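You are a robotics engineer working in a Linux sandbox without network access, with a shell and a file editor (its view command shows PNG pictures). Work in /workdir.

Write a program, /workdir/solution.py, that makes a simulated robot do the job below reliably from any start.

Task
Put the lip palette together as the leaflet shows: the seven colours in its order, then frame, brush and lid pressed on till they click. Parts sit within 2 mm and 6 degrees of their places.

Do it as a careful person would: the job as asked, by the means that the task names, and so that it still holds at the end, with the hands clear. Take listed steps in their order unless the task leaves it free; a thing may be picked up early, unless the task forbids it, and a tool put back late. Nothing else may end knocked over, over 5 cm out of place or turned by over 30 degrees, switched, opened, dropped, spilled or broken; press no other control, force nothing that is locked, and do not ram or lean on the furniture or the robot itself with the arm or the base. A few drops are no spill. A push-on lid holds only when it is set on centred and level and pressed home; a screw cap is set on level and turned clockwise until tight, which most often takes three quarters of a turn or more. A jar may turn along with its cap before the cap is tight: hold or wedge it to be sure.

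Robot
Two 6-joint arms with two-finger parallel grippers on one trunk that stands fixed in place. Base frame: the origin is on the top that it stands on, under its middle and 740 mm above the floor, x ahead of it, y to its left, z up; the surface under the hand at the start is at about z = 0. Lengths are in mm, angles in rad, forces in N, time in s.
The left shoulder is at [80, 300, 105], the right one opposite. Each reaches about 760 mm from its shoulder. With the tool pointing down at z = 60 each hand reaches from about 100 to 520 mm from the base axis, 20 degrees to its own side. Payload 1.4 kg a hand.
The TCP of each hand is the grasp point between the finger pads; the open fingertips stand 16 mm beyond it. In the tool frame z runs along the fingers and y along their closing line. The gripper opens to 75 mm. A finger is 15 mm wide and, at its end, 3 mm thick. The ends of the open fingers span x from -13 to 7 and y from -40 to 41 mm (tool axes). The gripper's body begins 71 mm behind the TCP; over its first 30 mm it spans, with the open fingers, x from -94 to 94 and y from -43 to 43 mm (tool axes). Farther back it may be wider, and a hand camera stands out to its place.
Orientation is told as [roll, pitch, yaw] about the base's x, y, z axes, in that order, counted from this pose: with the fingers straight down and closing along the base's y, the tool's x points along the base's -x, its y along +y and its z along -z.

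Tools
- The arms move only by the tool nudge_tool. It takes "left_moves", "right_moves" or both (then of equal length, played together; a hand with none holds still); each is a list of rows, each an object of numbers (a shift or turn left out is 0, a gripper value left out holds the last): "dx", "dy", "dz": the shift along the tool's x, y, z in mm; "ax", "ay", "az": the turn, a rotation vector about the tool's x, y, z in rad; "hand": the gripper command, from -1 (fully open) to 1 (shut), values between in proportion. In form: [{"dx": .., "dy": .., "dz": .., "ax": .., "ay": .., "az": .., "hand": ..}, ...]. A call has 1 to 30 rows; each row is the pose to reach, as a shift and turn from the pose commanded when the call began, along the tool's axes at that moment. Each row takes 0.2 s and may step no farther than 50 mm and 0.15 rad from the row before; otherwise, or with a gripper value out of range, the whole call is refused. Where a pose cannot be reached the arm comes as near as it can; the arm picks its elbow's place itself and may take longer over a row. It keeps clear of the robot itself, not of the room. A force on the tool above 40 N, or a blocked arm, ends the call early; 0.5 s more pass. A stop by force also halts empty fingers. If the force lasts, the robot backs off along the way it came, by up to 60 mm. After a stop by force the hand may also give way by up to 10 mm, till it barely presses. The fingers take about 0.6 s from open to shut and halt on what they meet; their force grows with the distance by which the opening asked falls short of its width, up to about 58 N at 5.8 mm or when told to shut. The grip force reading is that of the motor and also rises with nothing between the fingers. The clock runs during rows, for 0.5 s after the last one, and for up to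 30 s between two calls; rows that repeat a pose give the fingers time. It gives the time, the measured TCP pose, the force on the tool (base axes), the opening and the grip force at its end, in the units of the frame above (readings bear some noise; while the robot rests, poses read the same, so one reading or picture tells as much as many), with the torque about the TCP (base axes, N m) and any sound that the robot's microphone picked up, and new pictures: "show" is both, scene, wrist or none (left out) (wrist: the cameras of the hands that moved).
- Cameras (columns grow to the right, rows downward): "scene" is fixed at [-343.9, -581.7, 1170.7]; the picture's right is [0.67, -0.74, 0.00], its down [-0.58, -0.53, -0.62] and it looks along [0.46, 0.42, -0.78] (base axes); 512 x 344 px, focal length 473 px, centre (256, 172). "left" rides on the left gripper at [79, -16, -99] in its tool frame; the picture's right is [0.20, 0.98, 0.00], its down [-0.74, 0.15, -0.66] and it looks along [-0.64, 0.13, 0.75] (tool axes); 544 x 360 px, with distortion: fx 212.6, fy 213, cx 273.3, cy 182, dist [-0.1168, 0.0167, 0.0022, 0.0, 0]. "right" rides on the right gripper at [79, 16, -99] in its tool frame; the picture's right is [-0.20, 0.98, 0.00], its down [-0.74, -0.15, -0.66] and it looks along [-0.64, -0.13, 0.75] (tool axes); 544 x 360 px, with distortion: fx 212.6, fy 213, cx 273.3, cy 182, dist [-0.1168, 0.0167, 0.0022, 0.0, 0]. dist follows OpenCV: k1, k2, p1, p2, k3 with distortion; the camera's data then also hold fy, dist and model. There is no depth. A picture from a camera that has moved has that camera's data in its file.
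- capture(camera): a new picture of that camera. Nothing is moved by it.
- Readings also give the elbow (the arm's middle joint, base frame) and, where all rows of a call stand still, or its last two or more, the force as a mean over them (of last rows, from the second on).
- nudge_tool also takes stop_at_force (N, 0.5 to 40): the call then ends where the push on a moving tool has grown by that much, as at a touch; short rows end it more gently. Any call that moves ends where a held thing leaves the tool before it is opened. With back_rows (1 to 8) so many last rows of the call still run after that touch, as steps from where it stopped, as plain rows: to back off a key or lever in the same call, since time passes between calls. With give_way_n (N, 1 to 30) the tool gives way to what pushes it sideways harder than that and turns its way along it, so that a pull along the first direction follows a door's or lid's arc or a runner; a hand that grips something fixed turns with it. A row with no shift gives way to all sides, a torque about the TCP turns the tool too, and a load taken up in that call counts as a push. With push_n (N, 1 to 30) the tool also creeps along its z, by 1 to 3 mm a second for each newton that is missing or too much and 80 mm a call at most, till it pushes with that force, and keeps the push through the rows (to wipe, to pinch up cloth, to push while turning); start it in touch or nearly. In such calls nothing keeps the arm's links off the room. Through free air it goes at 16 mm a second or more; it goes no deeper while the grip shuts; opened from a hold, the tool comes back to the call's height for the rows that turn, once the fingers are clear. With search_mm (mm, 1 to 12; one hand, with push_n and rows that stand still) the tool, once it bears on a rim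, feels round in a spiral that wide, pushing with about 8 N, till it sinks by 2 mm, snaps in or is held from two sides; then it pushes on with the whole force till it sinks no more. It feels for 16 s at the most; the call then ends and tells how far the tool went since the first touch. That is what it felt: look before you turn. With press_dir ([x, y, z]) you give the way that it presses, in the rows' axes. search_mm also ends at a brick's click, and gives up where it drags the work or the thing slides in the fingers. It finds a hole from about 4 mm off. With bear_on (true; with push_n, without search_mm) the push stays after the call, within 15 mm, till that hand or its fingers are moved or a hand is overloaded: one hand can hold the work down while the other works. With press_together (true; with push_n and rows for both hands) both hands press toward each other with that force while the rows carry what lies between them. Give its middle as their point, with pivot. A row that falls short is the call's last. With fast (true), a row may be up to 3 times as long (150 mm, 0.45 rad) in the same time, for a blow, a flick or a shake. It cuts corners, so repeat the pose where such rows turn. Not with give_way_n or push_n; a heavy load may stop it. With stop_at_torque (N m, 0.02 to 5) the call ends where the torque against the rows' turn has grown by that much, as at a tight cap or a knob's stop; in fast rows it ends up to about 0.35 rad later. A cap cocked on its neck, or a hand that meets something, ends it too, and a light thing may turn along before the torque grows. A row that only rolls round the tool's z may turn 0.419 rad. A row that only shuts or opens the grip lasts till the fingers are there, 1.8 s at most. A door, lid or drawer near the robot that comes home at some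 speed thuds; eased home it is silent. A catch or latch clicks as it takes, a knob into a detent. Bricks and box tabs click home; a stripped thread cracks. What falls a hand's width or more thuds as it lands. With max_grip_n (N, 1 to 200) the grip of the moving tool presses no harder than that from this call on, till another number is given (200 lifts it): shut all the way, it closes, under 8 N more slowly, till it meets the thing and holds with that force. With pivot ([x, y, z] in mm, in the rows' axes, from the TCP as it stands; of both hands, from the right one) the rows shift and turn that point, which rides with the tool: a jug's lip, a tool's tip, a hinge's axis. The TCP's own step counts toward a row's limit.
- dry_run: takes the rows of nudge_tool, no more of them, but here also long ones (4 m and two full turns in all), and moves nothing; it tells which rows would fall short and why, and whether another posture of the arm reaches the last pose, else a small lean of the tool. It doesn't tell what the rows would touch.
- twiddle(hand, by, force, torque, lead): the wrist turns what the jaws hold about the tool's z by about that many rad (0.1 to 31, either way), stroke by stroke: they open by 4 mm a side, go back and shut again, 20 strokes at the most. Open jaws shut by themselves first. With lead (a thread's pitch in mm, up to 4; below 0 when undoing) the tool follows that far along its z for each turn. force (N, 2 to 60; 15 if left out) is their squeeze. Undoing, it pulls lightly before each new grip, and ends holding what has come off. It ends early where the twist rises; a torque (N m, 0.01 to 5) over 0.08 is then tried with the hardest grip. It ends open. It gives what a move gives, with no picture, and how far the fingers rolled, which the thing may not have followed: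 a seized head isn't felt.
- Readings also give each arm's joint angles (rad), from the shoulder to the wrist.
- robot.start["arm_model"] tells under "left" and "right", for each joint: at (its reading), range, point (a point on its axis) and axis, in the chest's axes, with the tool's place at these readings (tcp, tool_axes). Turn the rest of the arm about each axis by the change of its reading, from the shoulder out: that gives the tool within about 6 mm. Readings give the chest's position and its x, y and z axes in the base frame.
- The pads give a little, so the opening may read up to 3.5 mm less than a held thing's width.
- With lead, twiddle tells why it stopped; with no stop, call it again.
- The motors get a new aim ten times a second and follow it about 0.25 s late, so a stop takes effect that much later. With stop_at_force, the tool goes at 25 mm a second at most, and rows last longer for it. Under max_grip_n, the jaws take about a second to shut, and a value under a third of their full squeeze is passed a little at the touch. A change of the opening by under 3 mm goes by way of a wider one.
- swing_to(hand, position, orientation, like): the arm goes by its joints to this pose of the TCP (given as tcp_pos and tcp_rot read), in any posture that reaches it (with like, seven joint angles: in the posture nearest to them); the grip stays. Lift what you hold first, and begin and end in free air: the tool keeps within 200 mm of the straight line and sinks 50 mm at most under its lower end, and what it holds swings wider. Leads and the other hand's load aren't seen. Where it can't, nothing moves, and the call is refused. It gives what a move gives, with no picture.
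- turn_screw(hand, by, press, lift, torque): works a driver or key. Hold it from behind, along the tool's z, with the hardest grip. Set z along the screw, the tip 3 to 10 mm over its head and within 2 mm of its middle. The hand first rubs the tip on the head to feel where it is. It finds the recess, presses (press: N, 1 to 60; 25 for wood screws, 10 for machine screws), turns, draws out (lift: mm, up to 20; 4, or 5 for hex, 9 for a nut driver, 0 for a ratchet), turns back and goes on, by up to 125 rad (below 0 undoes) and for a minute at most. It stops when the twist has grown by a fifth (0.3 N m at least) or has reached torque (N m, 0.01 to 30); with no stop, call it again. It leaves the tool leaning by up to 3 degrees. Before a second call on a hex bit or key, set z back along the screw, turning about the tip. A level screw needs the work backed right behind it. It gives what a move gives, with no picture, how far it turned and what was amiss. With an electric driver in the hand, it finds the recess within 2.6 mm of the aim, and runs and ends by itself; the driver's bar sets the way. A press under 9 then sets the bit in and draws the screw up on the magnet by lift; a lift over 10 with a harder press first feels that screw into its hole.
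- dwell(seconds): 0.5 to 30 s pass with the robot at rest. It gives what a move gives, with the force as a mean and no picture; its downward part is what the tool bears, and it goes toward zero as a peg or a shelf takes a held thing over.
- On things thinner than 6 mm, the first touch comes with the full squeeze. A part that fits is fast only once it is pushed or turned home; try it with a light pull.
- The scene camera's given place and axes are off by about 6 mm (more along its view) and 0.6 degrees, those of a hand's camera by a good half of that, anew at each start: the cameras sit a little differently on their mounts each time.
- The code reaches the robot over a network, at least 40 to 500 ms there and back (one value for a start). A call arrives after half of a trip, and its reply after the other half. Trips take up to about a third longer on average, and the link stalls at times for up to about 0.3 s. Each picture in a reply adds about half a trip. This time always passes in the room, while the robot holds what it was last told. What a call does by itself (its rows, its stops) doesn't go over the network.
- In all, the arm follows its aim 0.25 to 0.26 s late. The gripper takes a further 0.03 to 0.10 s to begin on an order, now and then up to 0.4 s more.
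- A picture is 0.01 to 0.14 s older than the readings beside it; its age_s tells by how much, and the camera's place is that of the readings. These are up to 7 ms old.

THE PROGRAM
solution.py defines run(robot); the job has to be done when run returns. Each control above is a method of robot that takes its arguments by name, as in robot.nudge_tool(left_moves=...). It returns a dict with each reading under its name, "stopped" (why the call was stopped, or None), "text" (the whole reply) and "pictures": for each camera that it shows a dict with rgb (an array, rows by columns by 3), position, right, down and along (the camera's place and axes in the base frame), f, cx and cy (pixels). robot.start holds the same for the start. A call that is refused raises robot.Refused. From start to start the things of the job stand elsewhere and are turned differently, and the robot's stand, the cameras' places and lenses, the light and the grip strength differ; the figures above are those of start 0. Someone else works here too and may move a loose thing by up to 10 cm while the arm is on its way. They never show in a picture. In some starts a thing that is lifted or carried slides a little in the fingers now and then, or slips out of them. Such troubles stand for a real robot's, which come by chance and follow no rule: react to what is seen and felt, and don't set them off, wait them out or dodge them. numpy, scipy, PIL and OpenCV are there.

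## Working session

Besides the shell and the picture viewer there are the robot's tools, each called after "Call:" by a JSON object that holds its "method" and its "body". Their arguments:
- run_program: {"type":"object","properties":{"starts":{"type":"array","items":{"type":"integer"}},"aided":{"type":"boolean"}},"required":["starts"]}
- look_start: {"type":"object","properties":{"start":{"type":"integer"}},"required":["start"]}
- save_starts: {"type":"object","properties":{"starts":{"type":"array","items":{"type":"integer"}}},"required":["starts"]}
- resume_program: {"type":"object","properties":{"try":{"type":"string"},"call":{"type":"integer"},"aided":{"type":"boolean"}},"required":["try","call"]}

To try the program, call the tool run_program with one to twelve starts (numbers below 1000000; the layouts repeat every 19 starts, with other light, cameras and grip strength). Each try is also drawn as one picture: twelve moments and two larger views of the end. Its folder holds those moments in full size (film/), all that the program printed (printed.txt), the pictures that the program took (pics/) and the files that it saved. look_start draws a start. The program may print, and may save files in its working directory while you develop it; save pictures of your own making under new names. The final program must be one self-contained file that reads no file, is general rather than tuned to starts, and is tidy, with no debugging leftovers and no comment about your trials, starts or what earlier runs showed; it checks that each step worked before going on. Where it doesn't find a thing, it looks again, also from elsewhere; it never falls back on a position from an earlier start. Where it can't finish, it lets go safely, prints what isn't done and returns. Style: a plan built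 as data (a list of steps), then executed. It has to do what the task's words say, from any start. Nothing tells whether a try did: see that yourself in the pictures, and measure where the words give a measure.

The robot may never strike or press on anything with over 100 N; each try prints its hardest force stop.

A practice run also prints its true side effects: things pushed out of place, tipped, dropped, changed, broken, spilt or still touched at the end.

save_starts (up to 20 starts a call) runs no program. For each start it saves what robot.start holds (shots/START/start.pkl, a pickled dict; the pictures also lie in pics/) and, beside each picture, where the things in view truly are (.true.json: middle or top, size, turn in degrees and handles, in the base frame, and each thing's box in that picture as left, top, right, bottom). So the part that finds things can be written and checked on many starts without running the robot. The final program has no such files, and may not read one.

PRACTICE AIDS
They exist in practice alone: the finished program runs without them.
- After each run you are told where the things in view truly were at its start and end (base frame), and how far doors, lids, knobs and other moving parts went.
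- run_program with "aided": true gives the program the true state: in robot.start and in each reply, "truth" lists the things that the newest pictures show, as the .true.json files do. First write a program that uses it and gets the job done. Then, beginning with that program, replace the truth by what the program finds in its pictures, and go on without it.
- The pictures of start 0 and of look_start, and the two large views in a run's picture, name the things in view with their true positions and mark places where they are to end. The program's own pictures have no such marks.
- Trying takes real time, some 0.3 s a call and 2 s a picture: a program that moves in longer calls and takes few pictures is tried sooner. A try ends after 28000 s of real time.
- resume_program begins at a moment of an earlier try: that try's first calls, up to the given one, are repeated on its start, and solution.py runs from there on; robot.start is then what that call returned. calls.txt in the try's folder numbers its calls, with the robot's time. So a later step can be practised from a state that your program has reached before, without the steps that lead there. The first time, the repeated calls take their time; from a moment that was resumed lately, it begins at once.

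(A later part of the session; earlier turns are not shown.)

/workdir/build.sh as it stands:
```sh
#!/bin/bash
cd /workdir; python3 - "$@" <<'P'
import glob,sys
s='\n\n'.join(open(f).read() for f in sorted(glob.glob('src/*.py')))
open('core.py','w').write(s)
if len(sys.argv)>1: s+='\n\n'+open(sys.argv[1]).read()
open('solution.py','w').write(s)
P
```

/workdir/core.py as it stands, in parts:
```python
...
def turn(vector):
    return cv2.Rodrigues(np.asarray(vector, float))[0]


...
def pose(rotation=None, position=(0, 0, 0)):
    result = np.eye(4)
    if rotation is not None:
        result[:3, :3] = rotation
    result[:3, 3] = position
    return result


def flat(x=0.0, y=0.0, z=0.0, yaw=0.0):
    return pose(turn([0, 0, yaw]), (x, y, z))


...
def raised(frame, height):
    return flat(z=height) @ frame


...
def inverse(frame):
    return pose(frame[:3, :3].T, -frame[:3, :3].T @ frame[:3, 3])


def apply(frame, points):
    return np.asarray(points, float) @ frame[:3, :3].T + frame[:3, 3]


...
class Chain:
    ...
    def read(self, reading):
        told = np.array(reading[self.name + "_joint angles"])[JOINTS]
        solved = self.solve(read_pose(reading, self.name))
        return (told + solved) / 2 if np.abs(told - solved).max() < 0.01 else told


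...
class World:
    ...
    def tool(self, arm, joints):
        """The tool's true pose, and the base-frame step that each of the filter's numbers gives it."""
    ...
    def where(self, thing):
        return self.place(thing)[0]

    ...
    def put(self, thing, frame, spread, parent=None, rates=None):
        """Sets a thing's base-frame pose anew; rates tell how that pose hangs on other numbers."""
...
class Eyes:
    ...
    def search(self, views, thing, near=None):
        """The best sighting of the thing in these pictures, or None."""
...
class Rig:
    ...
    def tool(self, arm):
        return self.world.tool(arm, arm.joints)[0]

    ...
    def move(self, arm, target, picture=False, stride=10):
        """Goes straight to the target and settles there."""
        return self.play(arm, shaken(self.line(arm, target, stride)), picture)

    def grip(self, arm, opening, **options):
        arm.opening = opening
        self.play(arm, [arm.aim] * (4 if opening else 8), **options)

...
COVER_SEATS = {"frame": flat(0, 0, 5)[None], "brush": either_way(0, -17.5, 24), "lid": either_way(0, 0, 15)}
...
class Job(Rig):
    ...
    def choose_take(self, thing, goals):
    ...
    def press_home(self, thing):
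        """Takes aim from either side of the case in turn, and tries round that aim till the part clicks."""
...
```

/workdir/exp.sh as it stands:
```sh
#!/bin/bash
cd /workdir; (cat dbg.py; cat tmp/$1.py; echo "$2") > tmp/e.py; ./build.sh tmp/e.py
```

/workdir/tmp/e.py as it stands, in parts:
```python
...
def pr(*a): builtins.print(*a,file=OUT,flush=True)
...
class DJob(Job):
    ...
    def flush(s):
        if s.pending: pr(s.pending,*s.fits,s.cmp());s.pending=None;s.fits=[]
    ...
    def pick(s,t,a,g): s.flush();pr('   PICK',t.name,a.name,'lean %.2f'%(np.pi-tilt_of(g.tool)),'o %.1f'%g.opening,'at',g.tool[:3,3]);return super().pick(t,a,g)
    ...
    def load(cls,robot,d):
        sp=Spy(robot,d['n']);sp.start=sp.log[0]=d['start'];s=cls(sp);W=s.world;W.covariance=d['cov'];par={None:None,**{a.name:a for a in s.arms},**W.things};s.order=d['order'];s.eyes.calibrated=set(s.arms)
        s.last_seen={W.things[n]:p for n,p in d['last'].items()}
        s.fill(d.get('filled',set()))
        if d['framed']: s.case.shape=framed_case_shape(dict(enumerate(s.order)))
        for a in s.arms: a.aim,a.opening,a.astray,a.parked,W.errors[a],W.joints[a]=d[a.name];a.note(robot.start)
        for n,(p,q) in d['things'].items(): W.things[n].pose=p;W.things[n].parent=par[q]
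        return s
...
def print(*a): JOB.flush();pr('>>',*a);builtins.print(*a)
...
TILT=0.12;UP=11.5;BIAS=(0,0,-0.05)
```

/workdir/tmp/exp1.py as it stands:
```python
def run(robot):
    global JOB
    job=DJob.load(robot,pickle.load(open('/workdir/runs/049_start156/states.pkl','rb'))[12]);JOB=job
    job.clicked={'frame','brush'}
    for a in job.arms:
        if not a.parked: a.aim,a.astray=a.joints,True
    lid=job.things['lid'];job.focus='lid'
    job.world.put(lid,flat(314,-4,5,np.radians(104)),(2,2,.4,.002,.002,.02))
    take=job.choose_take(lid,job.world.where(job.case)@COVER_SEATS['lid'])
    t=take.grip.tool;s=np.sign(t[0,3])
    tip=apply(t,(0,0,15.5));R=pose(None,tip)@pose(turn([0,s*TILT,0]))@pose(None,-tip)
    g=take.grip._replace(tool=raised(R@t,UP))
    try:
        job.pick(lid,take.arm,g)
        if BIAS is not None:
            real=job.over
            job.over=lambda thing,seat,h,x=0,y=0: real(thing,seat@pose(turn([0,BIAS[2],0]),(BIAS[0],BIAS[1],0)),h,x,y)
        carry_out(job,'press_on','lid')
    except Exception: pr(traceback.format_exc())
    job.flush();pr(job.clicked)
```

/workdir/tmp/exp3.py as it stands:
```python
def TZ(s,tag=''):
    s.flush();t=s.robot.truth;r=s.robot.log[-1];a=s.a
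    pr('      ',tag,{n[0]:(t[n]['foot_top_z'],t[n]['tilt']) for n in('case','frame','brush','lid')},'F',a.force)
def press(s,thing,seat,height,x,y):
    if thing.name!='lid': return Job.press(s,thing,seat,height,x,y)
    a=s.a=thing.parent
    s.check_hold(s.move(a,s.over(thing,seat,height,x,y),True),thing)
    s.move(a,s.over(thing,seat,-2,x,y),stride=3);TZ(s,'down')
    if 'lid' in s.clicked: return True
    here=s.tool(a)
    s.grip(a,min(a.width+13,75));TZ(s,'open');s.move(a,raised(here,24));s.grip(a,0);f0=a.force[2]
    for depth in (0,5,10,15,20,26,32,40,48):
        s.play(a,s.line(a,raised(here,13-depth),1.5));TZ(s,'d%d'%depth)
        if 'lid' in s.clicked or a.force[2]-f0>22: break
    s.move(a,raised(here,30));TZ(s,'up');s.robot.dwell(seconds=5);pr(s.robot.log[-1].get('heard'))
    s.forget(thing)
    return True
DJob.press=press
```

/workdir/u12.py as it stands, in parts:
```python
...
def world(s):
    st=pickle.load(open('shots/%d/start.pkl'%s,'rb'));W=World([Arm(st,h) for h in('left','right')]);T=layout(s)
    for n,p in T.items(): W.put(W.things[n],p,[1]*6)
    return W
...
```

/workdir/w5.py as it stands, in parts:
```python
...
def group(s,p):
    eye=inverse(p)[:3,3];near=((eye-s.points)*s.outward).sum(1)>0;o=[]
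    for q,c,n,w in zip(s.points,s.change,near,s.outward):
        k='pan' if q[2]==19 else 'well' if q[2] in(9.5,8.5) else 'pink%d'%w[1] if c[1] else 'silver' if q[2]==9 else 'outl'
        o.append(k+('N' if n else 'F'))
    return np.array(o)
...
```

View /workdir/tmp/a.png

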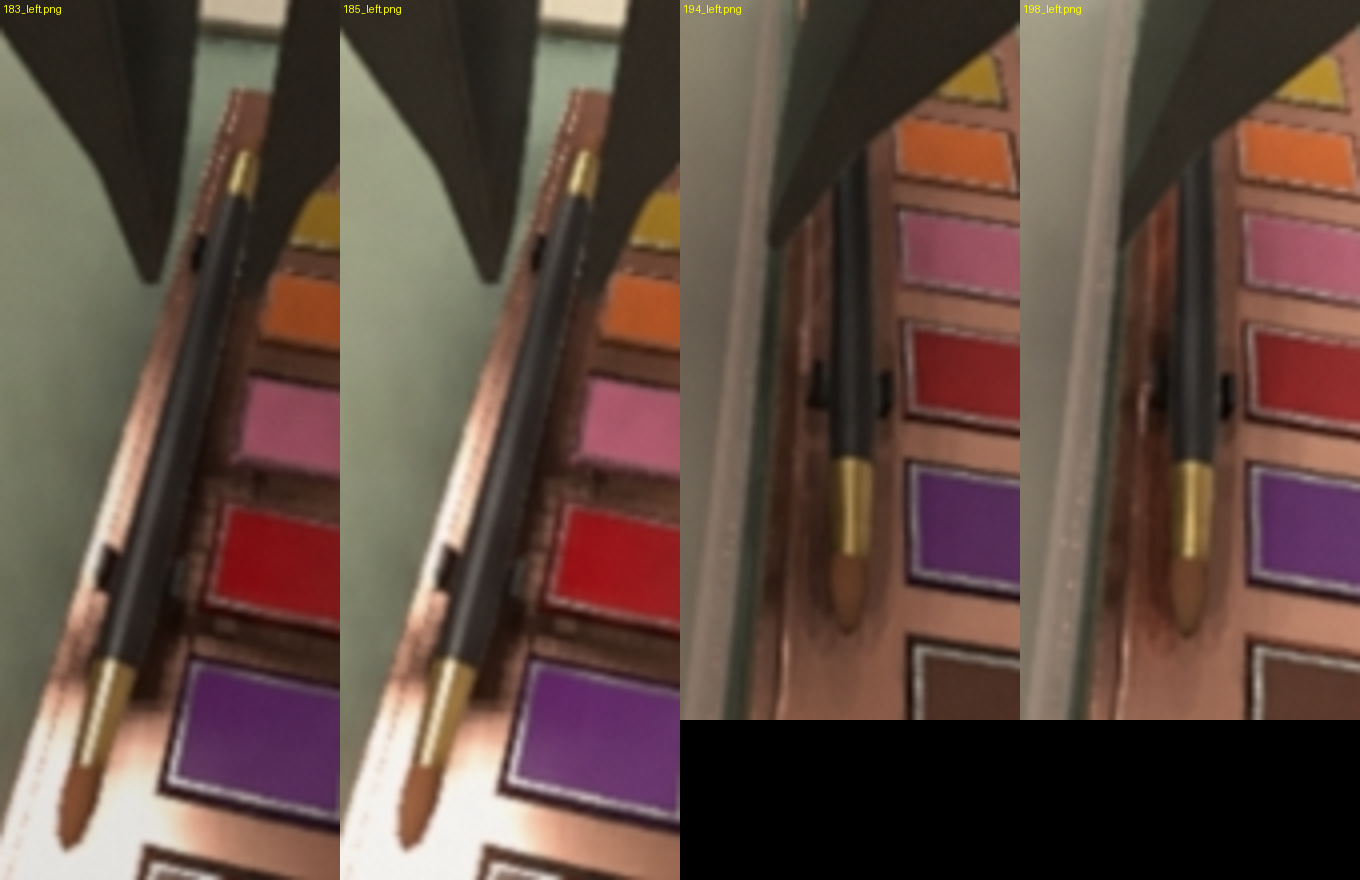

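```bash
cd /workdir && for d in runs/029_* runs/037_* runs/039_* runs/040_* runs/049_*; do echo -n "${d:5}: "; awk '/step 10/{f=1} /step 11/{f=0} f' $d/out.txt | grep heard | tail -1 | grep -o "Fz[-0-9]* \| t[0-9]* \|z\[.*\]" | tr -d '\n'; echo -n " -> ";  awk '/step 10/{f=1} /step 11/{f=0} f' $d/out.txt | tail -1 | grep -o " t[0-9]* \|z\[.*\]" | tr -d '\n'; echo -n " | lid "; awk '/step 12/{f=1} /step 13/{f=0} f' $d/out.txt | grep heard | grep -o "Fz[-0-9]* \|heard: [a-z, ]*\| t[0-9]* \|z\[.*\]" | tr -d '\n'; echo; done; grep -h -B3 -A2 "pop" runs/029_start105/out.txt runs/029_start108/out.txt | cut -c1-150
```

```text
029_start100: Fz0  t1  ->  t0  | lid Fz8 heard: snap  t0 
029_start101: Fz-1  t2  ->  t0  | lid Fz17 heard: snap  t3 
029_start102: Fz3  t1  ->  t0  | lid Fz12 heard: snap  t0 
029_start103: Fz1  t0  ->  t0  | lid Fz12 heard: snap  t0 
029_start104: Fz0  t1  ->  t0  | lid Fz11 heard: snap  t0 
029_start105: Fz-0  t1  ->  t0  | lid Fz9 heard: snap  t0 Fz-0 heard: pop  t0 
029_start106: Fz2  t1  ->  t0  | lid Fz7 heard: snap  t1 
029_start107: Fz0  t1  ->  t0  | lid Fz9 heard: snap  t1 
029_start108: Fz2  t1  ->  t0  | lid Fz14 heard: snap, pop  t1 
029_start109: Fz2  t1  ->  t0  | lid Fz10 heard: snap  t0 
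029_start110: Fz2  t0  ->  t0  | lid Fz10 heard: snap  t1 
029_start64: Fz2  t1  ->  t0  | lid Fz15 heard: snap  t0 
037_start105: Fz3  t0 z[5.0, 26.0] ->  t0 z[5.0, 25.0] | lid Fz9 heard: snap  t0 z[15.0, 32.0]
037_start108: Fz1  t1 z[5.0, 26.0] ->  t0 z[5.0, 25.0] | lid Fz15 heard: snap  t0 z[15.0, 32.0]
037_start111: Fz1  t1 z[5.0, 26.0] ->  t0 z[5.0, 25.0] | lid Fz8 heard: snap  t0 z[15.0, 32.0]
037_start112: Fz1  t1 z[5.0, 26.0] ->  t0 z[5.0, 25.0] | lid Fz14 heard: snap  t0 z[15.0, 32.0]
037_start113: Fz5  t1 z[5.0, 26.0] ->  t0 z[5.0, 25.0] | lid Fz10 heard: snap  t0 z[15.0, 32.0]
037_start114: Fz4  t1 z[5.0, 26.0] ->  t0 z[5.0, 25.0] | lid Fz9 heard: snap  t1 z[15.0, 33.0]
037_start115: Fz4  t1 z[5.0, 26.0] ->  t0 z[5.0, 25.0] | lid Fz11 heard: snap  t2 z[15.0, 34.0]
037_start116: Fz2  t1 z[5.0, 26.0] ->  t0 z[5.0, 25.0] | lid Fz7 heard: snap  t1 z[15.0, 33.0]
037_start117: Fz1  t1 z[5.0, 26.0] ->  t0 z[5.0, 25.0] | lid Fz13 heard: snap  t0 z[15.0, 32.0]
037_start118: Fz2  t2 z[5.0, 27.0] ->  t0 z[5.0, 25.0] | lid Fz10 heard: snap  t0 z[15.0, 32.0]
037_start119: Fz4  t1 z[5.0, 26.0] ->  t0 z[5.0, 25.0] | lid Fz8 heard: snap  t0 z[15.0, 32.0]
037_start37: Fz6  t1 z[5.0, 26.0] ->  t0 z[5.0, 25.0] | lid Fz12 heard: snap  t0 z[15.0, 32.0]
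039_start123:  ->  | lid 
039_start125: Fz1  t1 z[5.0, 26.0] ->  t0 z[5.0, 25.0] | lid Fz7 heard: snap  t1 z[15.0, 33.0]
039_start132: Fz4  t1 z[5.0, 26.0] ->  t0 z[5.0, 25.0] | lid Fz8 heard: snap  t0 z[15.0, 32.0]
039_start133: Fz2  t1 z[5.0, 26.0] ->  t0 z[5.0, 25.0] | lid Fz10 heard: snap  t1 z[15.0, 33.0]
039_start134: Fz4  t1 z[5.0, 26.0] ->  t0 z[5.0, 25.0] | lid Fz9 heard: snap  t1 z[15.0, 33.0]
039_start135: Fz2  t2 z[5.0, 27.0] ->  t0 z[5.0, 25.0] | lid Fz7 heard: snap  t1 z[15.0, 33.0]
039_start136: Fz1  t1 z[5.0, 26.0] ->  t0 z[5.0, 25.0] | lid Fz10 heard: snap  t0 z[15.0, 32.0]
039_start137: Fz2  t2 z[5.0, 27.0] ->  t0 z[5.0, 25.0] | lid Fz14 heard: snap  t0 z[15.0, 32.0]
040_start123: Fz-0  t0 z[5.0, 26.0] ->  t0 z[5.0, 25.0] | lid Fz9 heard: snap  t0 z[15.0, 32.0]
040_start125: Fz1  t1 z[5.0, 26.0] ->  t0 z[5.0, 25.0] | lid Fz6 heard: snap  t1 z[15.0, 32.0]
040_start138: Fz1  t1 z[5.0, 26.0] ->  t0 z[5.0, 25.0] | lid Fz9 heard: snap  t0 z[15.0, 32.0]
040_start139: Fz2  t1 z[5.0, 26.0] ->  t0 z[5.0, 25.0] | lid Fz11 heard: snap  t1 z[15.0, 33.0]
040_start140: Fz2  t1 z[5.0, 26.0] ->  t0 z[5.0, 25.0] | lid Fz12 heard: snap  t0 z[15.0, 32.0]
040_start141: Fz1  t1 z[5.0, 26.0] ->  t0 z[5.0, 25.0] | lid Fz10 heard: snap  t0 z[15.0, 32.0]
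040_start142: Fz5  t1 z[5.0, 26.0] ->  t0 z[5.0, 25.0] | lid Fz10 heard: snap  t0 z[15.0, 32.0]
040_start143: Fz0  t0 z[5.0, 26.0] ->  t0 z[5.0, 25.0] | lid Fz14 heard: snap  t1 z[15.0, 33.0]
040_start144: Fz-0  t1 z[5.0, 26.0] ->  t0 z[5.0, 25.0] | lid Fz12 heard: snap  t0 z[15.0, 32.0]
040_start145: Fz3  t0 z[5.0, 25.0] ->  t0 z[5.0, 25.0] | lid Fz10 heard: snap  t0 z[15.0, 32.0]
040_start146: Fz2  t1 z[5.0, 26.0] ->  t0 z[5.0, 25.0] | lid Fz14 heard: snap  t0 z[15.0, 32.0]
040_start147: Fz1  t1 z[5.0, 26.0] ->  t0 z[5.0, 25.0] | lid Fz9 heard: snap  t1 z[15.0, 33.0]
049_start149: Fz2  t1 z[5.0, 26.0] ->  t0 z[5.0, 25.0] | lid Fz13 heard: snap  t0 z[15.0, 32.0]
049_start156: Fz5  t2 z[5.0, 27.0] ->  t0 z[5.0, 25.0] | lid Fz16 heard: snap  t0 z[15.0, 32.0]
166 r nu [184.5   1.4  34.9] Fz7 w58  | T [185  21  15] -90 t1 inC [1. 0.] dC [-1.5 -0.4  0.2] 0.3
167 r nu [184.6   1.7  33.4] Fz9 w58  heard: snap | T [185  22  15] -90 t0 inC [0. 0.]
168 r nu [184.8   1.2  34.2] Fz-0 w58  | T [185  22  15] -90 t0 inC [0. 0.]
169 r nu [184.8   1.   34.3] Fz-0 w71  heard: pop | T [185  22  15] -90 t0 inC [0. 0.]
170 r nuP [184.9   1.9  62.5] Fz-0 w71  | T [185  22  15] -90 t0 inC [0. 0.]
== step 13 ('withdraw',) after call 170 t1130 
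--
158 r nu [202.4 -80.2  33.5] Fz1 w58  | T [224 -82  16] -5 t0 inC [0. 0.] dC [-0.4  0.1 -1.2] 0.0
159 r nu [202.5 -80.4  33.4] Fz6 w58  | T [224 -82  16] -5 t0 inC [0. 0.] dC [-0.2 -0.  -1.3] -0.0
160 r nu [202.4 -80.1  33.2] Fz10 w58  | T [224 -82  16] -5 t0 inC [0. 0.] dC [-0.4  0.3 -1.5] -0.0
161 r nu [202.  -80.5  32. ] Fz14 w58  heard: snap, pop | T [224 -83  15] -5 t1 inC [ 0.1 -1. ]
162 r nu [202.2 -80.7  32.9] Fz1 w58  | T [224 -83  15] -5 t1 inC [ 0.1 -1. ]
163 r nu [202.6 -81.   32.9] Fz0 w72  | T [224 -82  15] -5 t0 inC [0. 0.]
```

```bash
cd /workdir && cat > tmp/exp2.py <<'E'
def run(robot):
    global JOB
    job=DJob.load(robot,pickle.load(open('/workdir/runs/049_start156/states.pkl','rb'))[12]);JOB=job
    job.clicked={'frame','brush'}
    for a in job.arms:
        if not a.parked: a.aim,a.astray=a.joints,True
    lid=job.things['lid'];job.focus='lid'
    job.world.put(lid,flat(314,-4,5,np.radians(104)),(2,2,.4,.002,.002,.02))
    take=job.choose_take(lid,job.world.where(job.case)@COVER_SEATS['lid'])
    t=take.grip.tool;s=np.sign(t[0,3])
    tip=apply(t,(0,0,15.5));R=pose(None,tip)@pose(turn([0,s*TILT,0]))@pose(None,-tip)
    g=take.grip._replace(tool=raised(R@t,UP));a=take.arm
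    try:
        job.pick(lid,a,g)
        job.press_home(lid)
        T=job.tool(a)
        for name,d,rv in [('deep',(0,0,-30),(0,0,0)),('x',(8,0,-15),(0,0,0)),('-x',(-8,0,-15),(0,0,0)),('y',(0,8,-15),(0,0,0)),('-y',(0,-8,-15),(0,0,0)),('pitch',(0,0,-15),(0,.1,0)),('-pitch',(0,0,-15),(0,-.1,0)),('roll',(0,0,-15),(.1,0,0)),('-roll',(0,0,-15),(-.1,0,0)),('yaw',(0,0,-15),(0,0,.08)),('up',(0,0,10),(0,0,0))]:
            job.flush();pr(name);job.move(a,flat(*d)@T@pose(turn(rv)))
        job.grip(a,72);job.move(a,raised(T,30),True)
    except Exception: pr(traceback.format_exc())
    job.flush();pr(job.clicked)
E
./exp.sh exp2 "TILT=0.12;UP=10"
```

```text
(no output)
```

Call:
{"method": "resume_program", "body": {"try": "041_start156", "call": 147, "aided": true}}

```text
start 156: the program ran to its end; ended at 571 s after 30 calls; force stops 0; side effects: none; picture: runs/053_start156/film.png
truly, at the start (base frame, mm): palette case middle [315.0, 270.0, 5.0], turned -90.0 degrees; beige colour pan middle [395.0, 492.0, 12.0], turned 169.0 degrees; gold colour pan middle [159.0, 465.0, 7.0], turned 146.0 degrees; orange colour pan middle [189.0, 391.0, 7.0], turned 144.0 degrees; pink colour pan middle [392.0, 304.0, 7.0], turned 167.0 degrees; red colour pan middle [377.0, 377.0, 7.0], turned -22.0 degrees; purple colour pan middle [213.0, 679.0, 7.0], turned -54.0 degrees; brown colour pan middle [168.0, 334.0, 7.0], turned 172.0 degrees; palette frame middle [169.0, 152.0, 10.0], turned 41.0 degrees; lip brush middle [386.0, 13.0, 19.0], turned -76.0 degrees; clear palette lid middle [314.0, -4.0, 13.0], turned -76.0 degrees; refill tray middle [345.0, 535.0, 5.0], turned -90.0 degrees; cover tray middle [300.0, -7.0, 10.0], turned -76.0 degrees
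truly, at the end (base frame, mm): palette case middle [307.0, 270.0, 5.0], turned -89.0 degrees; beige colour pan middle [312.0, 352.0, 12.0], turned 91.0 degrees; gold colour pan middle [312.0, 325.0, 12.0], turned -89.0 degrees; orange colour pan middle [313.0, 298.0, 12.0], turned -89.0 degrees; pink colour pan middle [313.0, 270.0, 12.0], turned 91.0 degrees; red colour pan middle [313.0, 244.0, 12.0], turned 91.0 degrees; purple colour pan middle [314.0, 217.0, 12.0], turned 91.0 degrees; brown colour pan middle [314.0, 189.0, 12.0], turned -89.0 degrees; palette frame middle [307.0, 270.0, 15.0], turned -89.0 degrees; lip brush middle [289.0, 270.0, 24.0], turned 91.0 degrees; clear palette lid middle [307.0, 270.0, 24.0], turned 91.0 degrees; cover tray middle [300.0, -7.0, 10.0], turned -76.0 degrees; palette leaflet middle [586.0, 336.0, 133.0], turned -89.0 degrees; refill tray middle [345.0, 535.0, 5.0], turned -90.0 degrees
```

```bash
cd /workdir && tail -n +13 $(ls -d runs/*/ | tail -1)out.txt | cut -c1-150; cp tmp/sol_v2.py solution.py
```

```text
155 l nuP [248.5 247.   63.9] Fz-0 w58  lid:0.84/72 cas:0.60/118 | T [248 271  35] 90 t1 inC [ -1. -67.] z[35.0, 52.0] dC [ 0.6 -0.4 -0.4] 0.0
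156 l nuP [314.4 246.9  63. ] Fz-0 w58  lid:0.72/74 | T [314 271  33] 90 t1 inC [-1. -1.] z[33.0, 52.0] dC [ 0.5 -0.9  0.5] 0.2
157 l nu [315.7 246.2  45.3] Fz1 w58  | T [315 270  16] 90 t0 inC [0. 0.] z[16.0, 34.0] dC [ 0.4 -0.3 -0.2] -0.1
158 l nu [315.7 245.5  44.7] Fz6 w58  | T [315 270  16] 90 t0 inC [0. 0.] z[16.0, 33.0] dC [ 1.2 -0.  -0.9] -0.2
159 l nu [315.9 245.6  44.4] Fz8 w58  | T [315 270  16] 90 t0 inC [0. 0.] z[16.0, 33.0] dC [ 1.2  0.3 -1.2] -0.3
160 l nu [315.5 246.4  42.7] Fz13 w58  heard: snap | T [315 270  15] 90 t0 inC [0. 0.] z[15.0, 32.0] dC [ 0.5 -0.1 -2. ] -0.2
deep
161 l nu [315.2 246.1  40.7] Fz23 w58  | T [315 270  15] 90 t0 inC [0. 0.] z[15.0, 32.0] dC [ 1.1  0.3 -4.3] -0.4
x
162 l nu [316.5 246.6  42.1] Fz12 w58  | T [315 270  15] 90 t2 inC [0. 0.] z[15.0, 33.0] dC [ 0.4  0.6 -2.7] -0.3
-x
163 l nu [314.7 246.   42.3] Fz11 w58  | T [315 270  15] 90 t1 inC [0. 0.] z[15.0, 33.0] dC [ 1.   0.2 -2.5] -0.3
y
164 l nu [315.9 248.2  41.7] Fz12 w58  | T [315 270  15] 90 t0 inC [0. 0.] z[15.0, 32.0] dC [-0.3  0.6 -3.8] -0.3
-y
165 l nu [314.9 244.8  41. ] Fz12 w58  | T [315 270  15] 90 t0 inC [0. 0.] z[15.0, 32.0] dC [ 1.4 -0.2 -3.2] -0.4
pitch
166 l nu [315.5 247.   41.2] Fz9 w58  | T [315 270  15] 90 t0 inC [0. 0.] z[15.0, 32.0] dC [ 2.8  0.4 -5.6] -0.5
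-pitch
167 l nu [315.6 244.9  40.1] Fz10 w58  | T [315 270  15] 90 t0 inC [0. 0.] z[15.0, 32.0] dC [-0.6  0.3 -2.4] -0.3
roll
168 l nu [312.4 246.7  41.8] Fz14 w58  | T [313 270  15] 90 t4 inC [ 0. -2.] z[15.0, 36.0] dC [ 0.1  1.8 -2.8] -0.5
-roll
169 l nu [318.7 246.3  41.9] Fz10 w58  | T [317 270  15] 90 t5 inC [0. 1.] z[15.0, 37.0] dC [ 0.7  0.  -2.8] -0.2
yaw
170 l nu [316.3 246.   40.3] Fz9 w58  | T [316 270  15] 90 t1 inC [0. 0.] z[15.0, 32.0] dC [ 1.1  1.2 -4.6] -1.3
up
171 l nu [310.5 246.4  45. ] Fz-5 w58  | T [310 270  17] 91 t3 inC [0. 1.] z[17.0, 39.0] dC [ 0.1 -7.   0.5] -0.1
172 l nu [309.5 247.   41.8] Fz-0 w72  | T [307 270  15] 91 t0 inC [0. 0.] z[15.0, 32.0] dC [-0.4 -7.3 -2.6] 0.0
173 l nuP [315.7 246.8  72.9] Fz-0 w72  | T [307 270  15] 91 t0 inC [0. 0.] z[15.0, 32.0] dC [-0.2 -0.1 28.4] -0.2
{'brush', 'frame', 'lid'}
```

```bash
cd /workdir && python3 - <<'E'
s=open('tmp/exp1.py').read()
s=s.replace("        if BIAS is not None:","        lid.pose=inverse(t);job.move(take.arm,raised(job.tool(take.arm),25))\n        if BIAS is not None:")
open('tmp/exp3.py','w').write(s)
E
./exp.sh exp3 "TILT=0.12;UP=11;BIAS=None"
```

```text
(no output)
```

Call:
{"method": "resume_program", "body": {"try": "041_start156", "call": 147, "aided": true}}

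```text
start 156: the program ran to its end; ended at 552 s after 21 calls; force stops 0; side effects: none; picture: runs/054_start156/film.png
truly, at the start (base frame, mm): palette case middle [315.0, 270.0, 5.0], turned -90.0 degrees; beige colour pan middle [395.0, 492.0, 12.0], turned 169.0 degrees; gold colour pan middle [159.0, 465.0, 7.0], turned 146.0 degrees; orange colour pan middle [189.0, 391.0, 7.0], turned 144.0 degrees; pink colour pan middle [392.0, 304.0, 7.0], turned 167.0 degrees; red colour pan middle [377.0, 377.0, 7.0], turned -22.0 degrees; purple colour pan middle [213.0, 679.0, 7.0], turned -54.0 degrees; brown colour pan middle [168.0, 334.0, 7.0], turned 172.0 degrees; palette frame middle [169.0, 152.0, 10.0], turned 41.0 degrees; lip brush middle [386.0, 13.0, 19.0], turned -76.0 degrees; clear palette lid middle [314.0, -4.0, 13.0], turned -76.0 degrees; refill tray middle [345.0, 535.0, 5.0], turned -90.0 degrees; cover tray middle [300.0, -7.0, 10.0], turned -76.0 degrees
truly, at the end (base frame, mm): palette case middle [314.0, 270.0, 5.0], turned -89.0 degrees; beige colour pan middle [319.0, 351.0, 12.0], turned 90.0 degrees; gold colour pan middle [319.0, 324.0, 12.0], turned -89.0 degrees; orange colour pan middle [319.0, 297.0, 12.0], turned -90.0 degrees; pink colour pan middle [319.0, 270.0, 12.0], turned 91.0 degrees; red colour pan middle [320.0, 243.0, 12.0], turned 90.0 degrees; purple colour pan middle [320.0, 216.0, 12.0], turned 91.0 degrees; brown colour pan middle [320.0, 189.0, 12.0], turned -90.0 degrees; palette frame middle [314.0, 270.0, 15.0], turned -90.0 degrees; lip brush middle [301.0, 271.0, 24.0], turned 100.0 degrees; clear palette lid middle [314.0, 270.0, 24.0], turned 91.0 degrees; cover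 tray middle [300.0, -7.0, 10.0], turned -76.0 degrees; palette leaflet middle [586.0, 336.0, 133.0], turned -89.0 degrees; refill tray middle [345.0, 535.0, 5.0], turned -90.0 degrees
```

```bash
cd /workdir && tail -n +8 $(ls -d runs/*/ | tail -1)out.txt | cut -c1-190; cp tmp/sol_v2.py solution.py; for f in 190 193 194 195 202; do python3 -c "
import json
d=json.load(open('runs/041_start156/pics/${f}_left.json'));print(d['position'],d['along'])"; done; for f in $(ls runs/050_start156/pics/*left.json | tail -5); do python3 -c "
import json
d=json.load(open('$f'));print(d['position'],d['along'])"; done
```

```text
150 l nu [308.4  19.2  35.3] Fz-0 w58  | T [314  -4   5] -76 t0 d [-0.   0.4 -0.2] -0.4
151 l nuP [308.2  22.3  59.6] Fz-1 w58  lid:0.77/73 | T [314  -2  29] -76 t0 d [-0.4  1.6 13.6] -0.2
152 l nu [307.4  22.6  82.2] Fz-2 w58  | T [313  -1  50] -76 t1 d [-0.1  1.1 15. ] 0.1
   ALLOWS left [248.3 249.   54.8] lean 0.00 (0,) True
154 l nu [275.1 208.1  75.1] Fz-0 w58  | T [286 225  22] 56 t10 inC [ 45. -29.] z[22.0, 76.0] dC [-0.2  0.5 33.3] 0.6
155 l nuP [247.6 249.7  59.7] Fz-1 w58  heard: pop lid:0.43/52/m11 ~lid:0.82/73/m259 SLID[  1.2   0.3 -13.4   1.4  -7.    0. ] cas:0.51/111 | T [247 272  15] 90 t7 inC [ -3.2 -67. ] z[15.0, 
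156 l nuP [248.3 244.7  64.6] Fz-2 w58  lid:0.83/73 cas:0.52/118 | T [247 269  33] 91 t1 inC [ -0.2 -67. ] z[33.0, 52.0] dC [ 1.1 -0.2  0.9] -0.0
157 l nuP [314.2 246.6  65.2] Fz-1 w58  lid:0.70/77/m13 SLID[-1.2 -0.2 -2.  -0.2 -2.3 -0. ] | T [313 270  30] 91 t2 inC [-0. -1.] z[30.0, 54.0] dC [-1.6 -0.7  2.4] 0.1
158 l nu [314.8 244.6  47.4] Fz2 w58  | T [314 269  16] 91 t1 inC [ 1. -0.] z[16.0, 35.0] dC [-2.2 -0.8 -0.2] 0.1
159 l nu [315.1 244.5  46.7] Fz6 w58  | T [314 269  16] 91 t1 inC [ 1. -0.] z[16.0, 34.0] dC [-1.8 -0.4 -1.1] 0.1
160 l nu [315.  244.4  46.1] Fz9 w58  | T [314 269  16] 91 t0 inC [ 1. -0.] z[16.0, 33.0] dC [-1.7 -0.3 -1.7] 0.0
161 l nu [315.1 244.1  44.9] Fz14 w58  heard: snap | T [314 270  15] 91 t0 inC [0. 0.] z[15.0, 32.0]
162 l nu [314.4 244.9  45.9] Fz-0 w58  | T [314 270  15] 91 t0 inC [0. 0.] z[15.0, 32.0]
163 l nu [314.3 244.8  45.6] Fz-0 w71  | T [314 270  15] 91 t0 inC [0. 0.] z[15.0, 32.0]
164 l nuP [313.6 245.1  74.1] Fz0 w71  | T [314 270  15] 91 t0 inC [0. 0.] z[15.0, 32.0]
{'frame', 'lid'}
[274.4, 91.7, 148.9] [0.2733, -0.6008, -0.7512]
[267.7, 170.1, 160.5] [-0.1646, 0.6278, -0.7608]
[270.6, 158.3, 155.8] [-0.178, 0.7054, -0.6861]
[335.6, 159.3, 154.1] [-0.1783, 0.7094, -0.6819]
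[333.7, 156.7, 164.0] [-0.1596, 0.7083, -0.6876]
[269.3, 104.5, 147.2] [0.3053, -0.6819, -0.6647]
[268.4, 158.3, 160.4] [-0.1634, 0.7156, -0.6792]
[268.5, 157.9, 152.4] [-0.1663, 0.7205, -0.6732]
[334.9, 157.5, 151.2] [-0.1657, 0.7222, -0.6716]
[333.7, 157.2, 162.1] [-0.1517, 0.7133, -0.6842]
```

```bash
cd /workdir; grep -H "SLID" runs/02[4-9]*/out.txt runs/03[7-9]*/out.txt runs/04*/out.txt | python3 -c "
import sys,re
for l in sys.stdin:
    m=re.search(r'(\w+):[\d./mc]+ SLID\[([^\]]*)\]',l)
    if not m: continue
    v=list(map(float,m.group(2).split()))
    if abs(v[2])>2.5 or abs(v[4])>2: print(l.split(':')[0][5:-8],l.split(':')[1].split()[0],m.group(1),v,re.search(r'\| T.*',l).group(0)[:40] if '| T' in l else '')
" | awk '$3=="fra"||$3=="lid"||$3=="bru"'; grep -l "left the tool" runs/*/printed.txt | wc -l; grep -n "bulk" src/10_shapes.py
```

```text
024_start23 133 fra [0.0, 0.2, -2.7, -0.4, 1.6, 0.2] | T [253 270  23] -90 t3 inC [  0. -62.]
024_start23 162 lid [1.4, 0.4, -6.6, -0.3, -4.8, 0.3] | T [253 264  31] 91 t2 inC [  6. -62.] 
024_start23 171 lid [-0.3, 1.4, -0.1, -0.0, -5.5, 0.9] | T [254 264  37] 90 t1 inC [  6. -61.] 
024_start23 175 lid [0.9, -1.3, -4.8, -0.2, 3.2, -1.0] | T [421 286  12] -91 t4 inC [-16. 106.]
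024_start23 186 lid [-0.4, 0.1, -2.4, -0.5, 2.8, -0.1] | T [251 269  33] 90 t3 inC [  1. -64.] 
024_start35 236 fra [0.4, -0.3, -4.8, 1.1, -4.7, -0.1] | T [135  45  12] 96 t5 d [0.2 0.8 8.3] 
025_start32 127 fra [0.2, 0.1, -1.8, -0.0, -2.3, -0.2] | T [227 -23  24] -5 t2 inC [-2.2 59. ] 
027_start38 267 lid [0.3, -0.0, -4.0, -0.3, -2.3, -0.2] | T [173 -72  25] -70 t19 inC [  8.8 -39
027_start41 166 fra [-0.1, 0.1, -4.8, -0.6, 3.5, 0.1] | T [252 169  18] -90 t4 inC [  1. -63.]
027_start41 379 lid [-0.5, 0.0, -4.5, -0.1, 3.4, -0.2] | T [253 161  27] -89 t4 inC [  3. -63.]
028_start41 259 fra [-0.1, 0.0, -3.0, -0.5, 2.2, 0.2] | T [219 199  15] -90 t3 inC [-29. -97.]
028_start41 371 fra [-0.2, 0.2, -2.8, 0.5, 2.2, 0.1] | T [248 171  21] -90 t3 inC [  0. -70.]
028_start41 389 fra [-0.1, 0.1, -4.2, -0.1, 2.8, 0.1] | T [219 200  12] -90 t4 inC [-29. -99.]
028_start41 606 fra [-0.2, 0.1, -6.3, -0.8, 0.8, -0.1] | T [317 172  13] -90 t3 inC [ 1.1 -3. ]
028_start41 700 fra [0.4, -0.1, 0.8, -0.3, -2.2, -0.1] | T [219 192  16] -90 t3 inC [ -17.2 -10
028_start43 340 fra [0.3, -0.0, -4.2, 0.2, -2.5, -0.1] | T [355  -7  12] 63 t4 inC [0.5 1.3] dC
028_start57 241 lid [-1.0, 0.3, -6.6, -0.6, 2.3, 0.1] | T [144 -72  40] -76 t1 inC [  1.7 -67.
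028_start57 262 lid [-2.2, -0.2, -7.1, -0.5, -5.1, -0.1] | T [175 -73  25] -69 t19 inC [ 10.2 -37
028_start58 294 fra [0.4, 0.0, -3.7, -0.8, -3.2, 0.2] | T [326  -9  20] -104 t3 inC [  0.4 -67
028_start58 308 fra [-0.5, -0.1, 1.2, -0.7, 4.3, 0.0] | T [395 -24  20] -104 t6 inC [-1.9  3.6
028_start58 319 fra [-0.4, -0.0, 0.7, -0.7, 2.3, 0.1] | T [399 -27  22] -105 t5 inC [0.  8.2] 
028_start58 328 fra [-0.3, -0.2, 0.7, -0.4, 2.4, -0.1] | T [327 -10  24] -104 t3 inC [  0.9 -65
028_start58 431 lid [-0.0, -0.2, -5.8, -1.3, -3.9, 0.6] | T [352 -39  24] -98 t18 inC [ 23.  -34
028_start61 235 lid [1.0, 0.0, -3.3, -0.0, -2.0, -0.1] | T [314  -4  23] -76 t3 d [ 0.9 10.3  3
028_start69 275 lid [-0.1, 0.9, -5.0, 0.9, 3.2, 0.2] | T [329 -10  24] 177 t19 inC [  7.9 -37
029_start106 162 lid [0.5, 0.0, -1.1, -0.3, -2.9, 0.0] | T [216 -42  35] 68 t2 inC [  1.  -66.5
029_start106 163 lid [0.0, 0.0, 3.0, -0.8, -1.9, 0.1] | T [215 -41  33] 68 t1 inC [  0.4 -67.8
029_start106 164 lid [-0.3, -0.0, -4.0, -0.9, 3.1, 0.1] | T [279 -67  25] 68 t3 inC [0.6 1.3] dC
029_start109 117 fra [0.1, -0.2, -2.8, -0.2, 1.4, 0.1] | T [367  33  16] -14 t3 inC [1.  0.2] d
029_start109 144 lid [-0.4, -0.0, -3.7, -0.3, 2.8, -0.0] | T [350 -34  31] 166 t3 inC [  0.7 -68.
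029_start64 177 lid [-0.3, 0.4, -3.4, -0.4, 1.9, 0.2] | T [ 233 -194   32] 12 t1 inC [0.4 2. ]
037_start115 172 lid [-0.1, -0.2, 2.9, 0.7, 2.0, 0.2] | T [325  -9  40] -104 t0 inC [ -0.5 -68
037_start116 140 lid [0.2, 0.1, -3.0, -0.0, -2.0, 0.0] | T [376 -31  33] 1 t3 inC [ -0.2 -69. ]
039_start123 157 fra [0.4, -0.1, 1.2, 1.1, -3.3, -0.2] | T [194  -1  19] -21 t3 inC [ 16.4 -17.
039_start123 163 fra [0.3, 0.1, 1.5, 0.7, -4.0, 0.2] | T [195   4  18] -20 t4 inC [ 16.3 -12.
039_start123 170 fra [0.5, 0.4, 1.5, 0.0, -4.5, 0.3] | T [197   2  19] -20 t5 inC [ 19.9 -14.
039_start123 177 fra [0.5, 0.1, 1.6, 0.3, -4.9, 0.3] | T [193   3  18] -20 t5 inC [ 15.7 -14.
039_start123 185 fra [0.4, 0.2, 2.1, -0.5, -4.4, 0.5] | T [222  62  16] -20 t6 inC [30.7 49.2]
039_start123 210 fra [0.4, 0.1, 0.3, 0.4, -2.8, 0.4] | T [208  18  18] -13 t5 inC [26.9  3.6]
039_start123 228 fra [0.3, 0.2, 1.2, -0.1, -3.3, 0.3] | T [210  16  11] -13 t6 inC [30.3  2.4]
039_start125 176 lid [-0.3, 0.0, 2.6, 0.7, 1.7, 0.1] | T [215 -42  34] -112 t1 inC [  1.3 -67
039_start125 177 lid [0.1, 0.1, -3.0, 0.2, -1.9, -0.1] | T [276 -66  27] -112 t2 inC [ 0.7 -1.9
039_start132 154 lid [-0.6, 0.0, -4.8, 0.2, 3.7, -0.1] | T [ 206 -153   29] 167 t4 inC [ -1.  -
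039_start134 157 lid [-0.8, -0.1, -0.3, 0.5, 3.4, 0.2] | T [325 -10  33] -104 t2 inC [  0.4 -67
039_start134 159 lid [0.5, -1.0, -8.5, -0.6, -1.6, 0.4] | T [390 -27  27] -105 t1 inC [ 1.2 -0.7
040_start146 129 fra [0.7, 0.1, -4.8, -0.6, -4.1, -0.1] | T [224 -84  12] -5 t4 inC [ 0.2 -2. ] 
049_start156 164 lid [1.0, 0.0, -3.0, 0.1, -3.2, -0.0] | T [247 272  34] 90 t3 inC [ -2. -68.] 
7
13:    """A thing as points on its edges, with boxes for its bulk. Its z is 0 at its foot.
29:        self.bulk = [(np.r_[-self.half, 0], np.r_[self.half, height])]
65:        low, high = self.bulk[0]
101:    shape.bulk = [((-102, -29, 0), (102, 29, 4)), *shape.solids]
148:    shape.bulk = [((-102, -29, 0), (102, 29, 14)), *shape.solids, *clips]
177:    shape.bulk = [((-75, -4, -4), (75, 4, 4))]
186:    shape.bulk = [((-120, -120, 0), (120, 120, 1))]
188:        shape.bulk += [((low, -121, 0), (high, 121, 8)), ((-121, low, 0), (121, high, 8))]
199:    shape.bulk = [((-218, 0.55 * z - 8, 0), (218, 200, z + 15)) for z in range(0, 270, 15)]
```

```bash
cd /workdir && sed -n '/^def case_shape/,/^def lid_shape/p' src/10_shapes.py; sed -n '/^def brush_shape/,/^def /p' src/10_shapes.py; sed -n '/def pick/,/moved = self.sight(self.travel/p' src/70_job.py
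```

```text
def case_shape(filled):
    """The open case, given the colours of the pans by the wells in which they lie."""
    shape = Shape((102, 29), 19 if filled else 9)
    shape.outline((102, 29), 2, 4.1, (20, 6), LIGHTER)
    shape.end_sketch(5)
    shape.rectangle((-97.8, 97.8), (-25, 25), 9, (20, 6), DARKER)
    shape.rectangle((-92, 92), (-22, -14), 9, (24, 3), LESS_RED)
    for well, x in enumerate(map(well_x, range(7))):
        if well in filled:
            shape.rectangle((x - 8.6, x + 8.6), (WELL_Y - 12.6, WELL_Y + 12.6), 19, (3, 6), ANY, -1)
            shape.block((11.5, 15.5), 9, 14.5, (x, WELL_Y))
            shape.block((8.4, 12.4), 14, 18.4, (x, WELL_Y))
        else:
            shape.rectangle((x - 12.7, x + 12.7), (-10.85, 22.35), 9.5, (3, 4), LIGHTER, 1)
            shape.rectangle((x - 12.7, x + 12.7), (-10.85, 22.35), 8.5, (3, 4), LIGHTER, -1)
    shape.block((97.5, 24.8), 0, 8)
    shape.bulk = [((-102, -29, 0), (102, 29, 4)), *shape.solids]
    shape.mistakes.append(flat(yaw=np.pi))
    shape.least, shape.slips, shape.paint = 0.41, SLIPS, pan_paint(filled)
    return shape.finish()


def pan_shape(held=False):
    """A pan shows its rim only from close by; a held one needs it, as its outline meets other pans."""
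    shape = Shape((11, 15), 14, noise=(0.35, 0.03), scale_doubt=0.15)
    shape.outline((10.7, 14.75), 1.7, 9.5, (7, 9), ANY, 3)
    shape.end_sketch(13)
    shape.rectangle((-8.6, 8.6), (-12.6, 12.6), 14, (7, 9), ANY, -1)
    shape.block((10.5, 14.55), 2.5, 9)
    shape.block((8.4, 12.4), 9, 13.4)
    if held:
        shape.rectangle((-7.5, 7.5), (-11.5, 11.5), 14.2, (5, 9), ANY)
    else:
        shape.outline_only, shape.in_hand = True, pan_shape(True)
    shape.mistakes, shape.yaw_doubt = [flat(yaw=third * np.pi / 3) for third in range(3)], 0.3
    shape.margin = 0.12
    return shape.finish()


def frame_shape():
    shape = Shape((102, 29), 20, noise=(0.3, 0.008))
    shape.outline((102, 29), 0, 9.2, (20, 6), ANY)
    shape.end_sketch(6)
    shape.rectangle((-102, 102), (-29, 29), 9.2, (10, 3), ANY, 1)
    shape.rectangle((-98.7, 98.7), (-26.5, 26.5), 13.2, (12, 4), ANY)
    for x in map(well_x, range(7)):
        shape.rectangle((x - 10.3, x + 10.3), (-8.8, 20.9), 13.2, (3, 4), ANY, 1)
        shape.rectangle((x - 10.4, x + 10.4), (-8, 21.5), 9.2, (3, 4), ANY, -1)
    shape.block((98.6, 26.4), 0.1, 8.7)
    shape.reddish, shape.slips = grid(well_x(np.arange(6) + 0.5), np.linspace(-8, 22, 6), 13.2), SLIPS
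    shape.mistakes.append(flat(yaw=np.pi))
    return shape.finish()


def framed_case_shape(filled):
    shape = Shape((102, 29), 28)
    shape.outline((102, 29), 5, 14.2, (20, 6), ANY)
    shape.end_sketch(10)
    shape.rectangle((-98.7, 98.7), (-26.5, 26.5), 18.2, (8, 4), ANY, 1)
    for x in map(well_x, range(7)):
        shape.rectangle((x - 10.3, x + 10.3), (-8.8, 20.9), 18.2, (4, 5), LIGHTER)
    shape.block((98.6, 26.4), 0, 17.5)
    clips = [((x - 4, -24, 0), (x + 4, -11, 25)) for x in (-35, 35)]
    shape.bulk = [((-102, -29, 0), (102, 29, 14)), *shape.solids, *clips]
    shape.mistakes.append(flat(yaw=np.pi))
    shape.least, shape.slips, shape.paint = 0.43, SLIPS, pan_paint(filled)
    return shape.finish()


def lid_shape():
def brush_shape(held=False):
    """Of a held brush only the near end shows, and that does not tell its height or slope."""
    shape = Shape((75, 4), 4, noise=(0.3, 0.004), scale_doubt=0.01)
    for side in (-1, 1):
        shape.line((-42, 0, 0), (42, 0, 0), (0, side, 0), 14, LIGHTER, radius=side * 3.52)
        shape.line((side * 49.8, -0.5, 2.8), (side * 49.8, 0.5, 2.8), (side, 0, 0), 3, LIGHTER)
    shape.end_sketch(0)
    for side in (-1, 1):
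        for end in (-1, 1):
            shape.line((end * 53, 0, 0), (end * 69, 0, 0), (0, side, 0), 5, ANY, radius=side * 2.7)
        shape.line((side * 74.7, -0.5, 0), (side * 74.7, 0.5, 0), (side, 0, 0), 3, ANY)
    if held:
        shape.measured[2:5] = 0
    else:
        shape.in_hand = brush_shape(True)
    shape.bulk = [((-75, -4, -4), (75, 4, 4))]
    shape.reddish, shape.least = grid(np.r_[-69:-52:3, 54:71:3], [0]), 0.62
    return shape.finish()


def tray_shape():
    def pick(self, thing, arm, grip):
        def above(height):
            return backed(self.world.where(thing) @ grip.tool, height)

        arm.opening = 75
        thing.failed_grips.append((arm, grip.tool))
        moved = self.sight(self.travel(arm, above(45), True), thing) > 20
```

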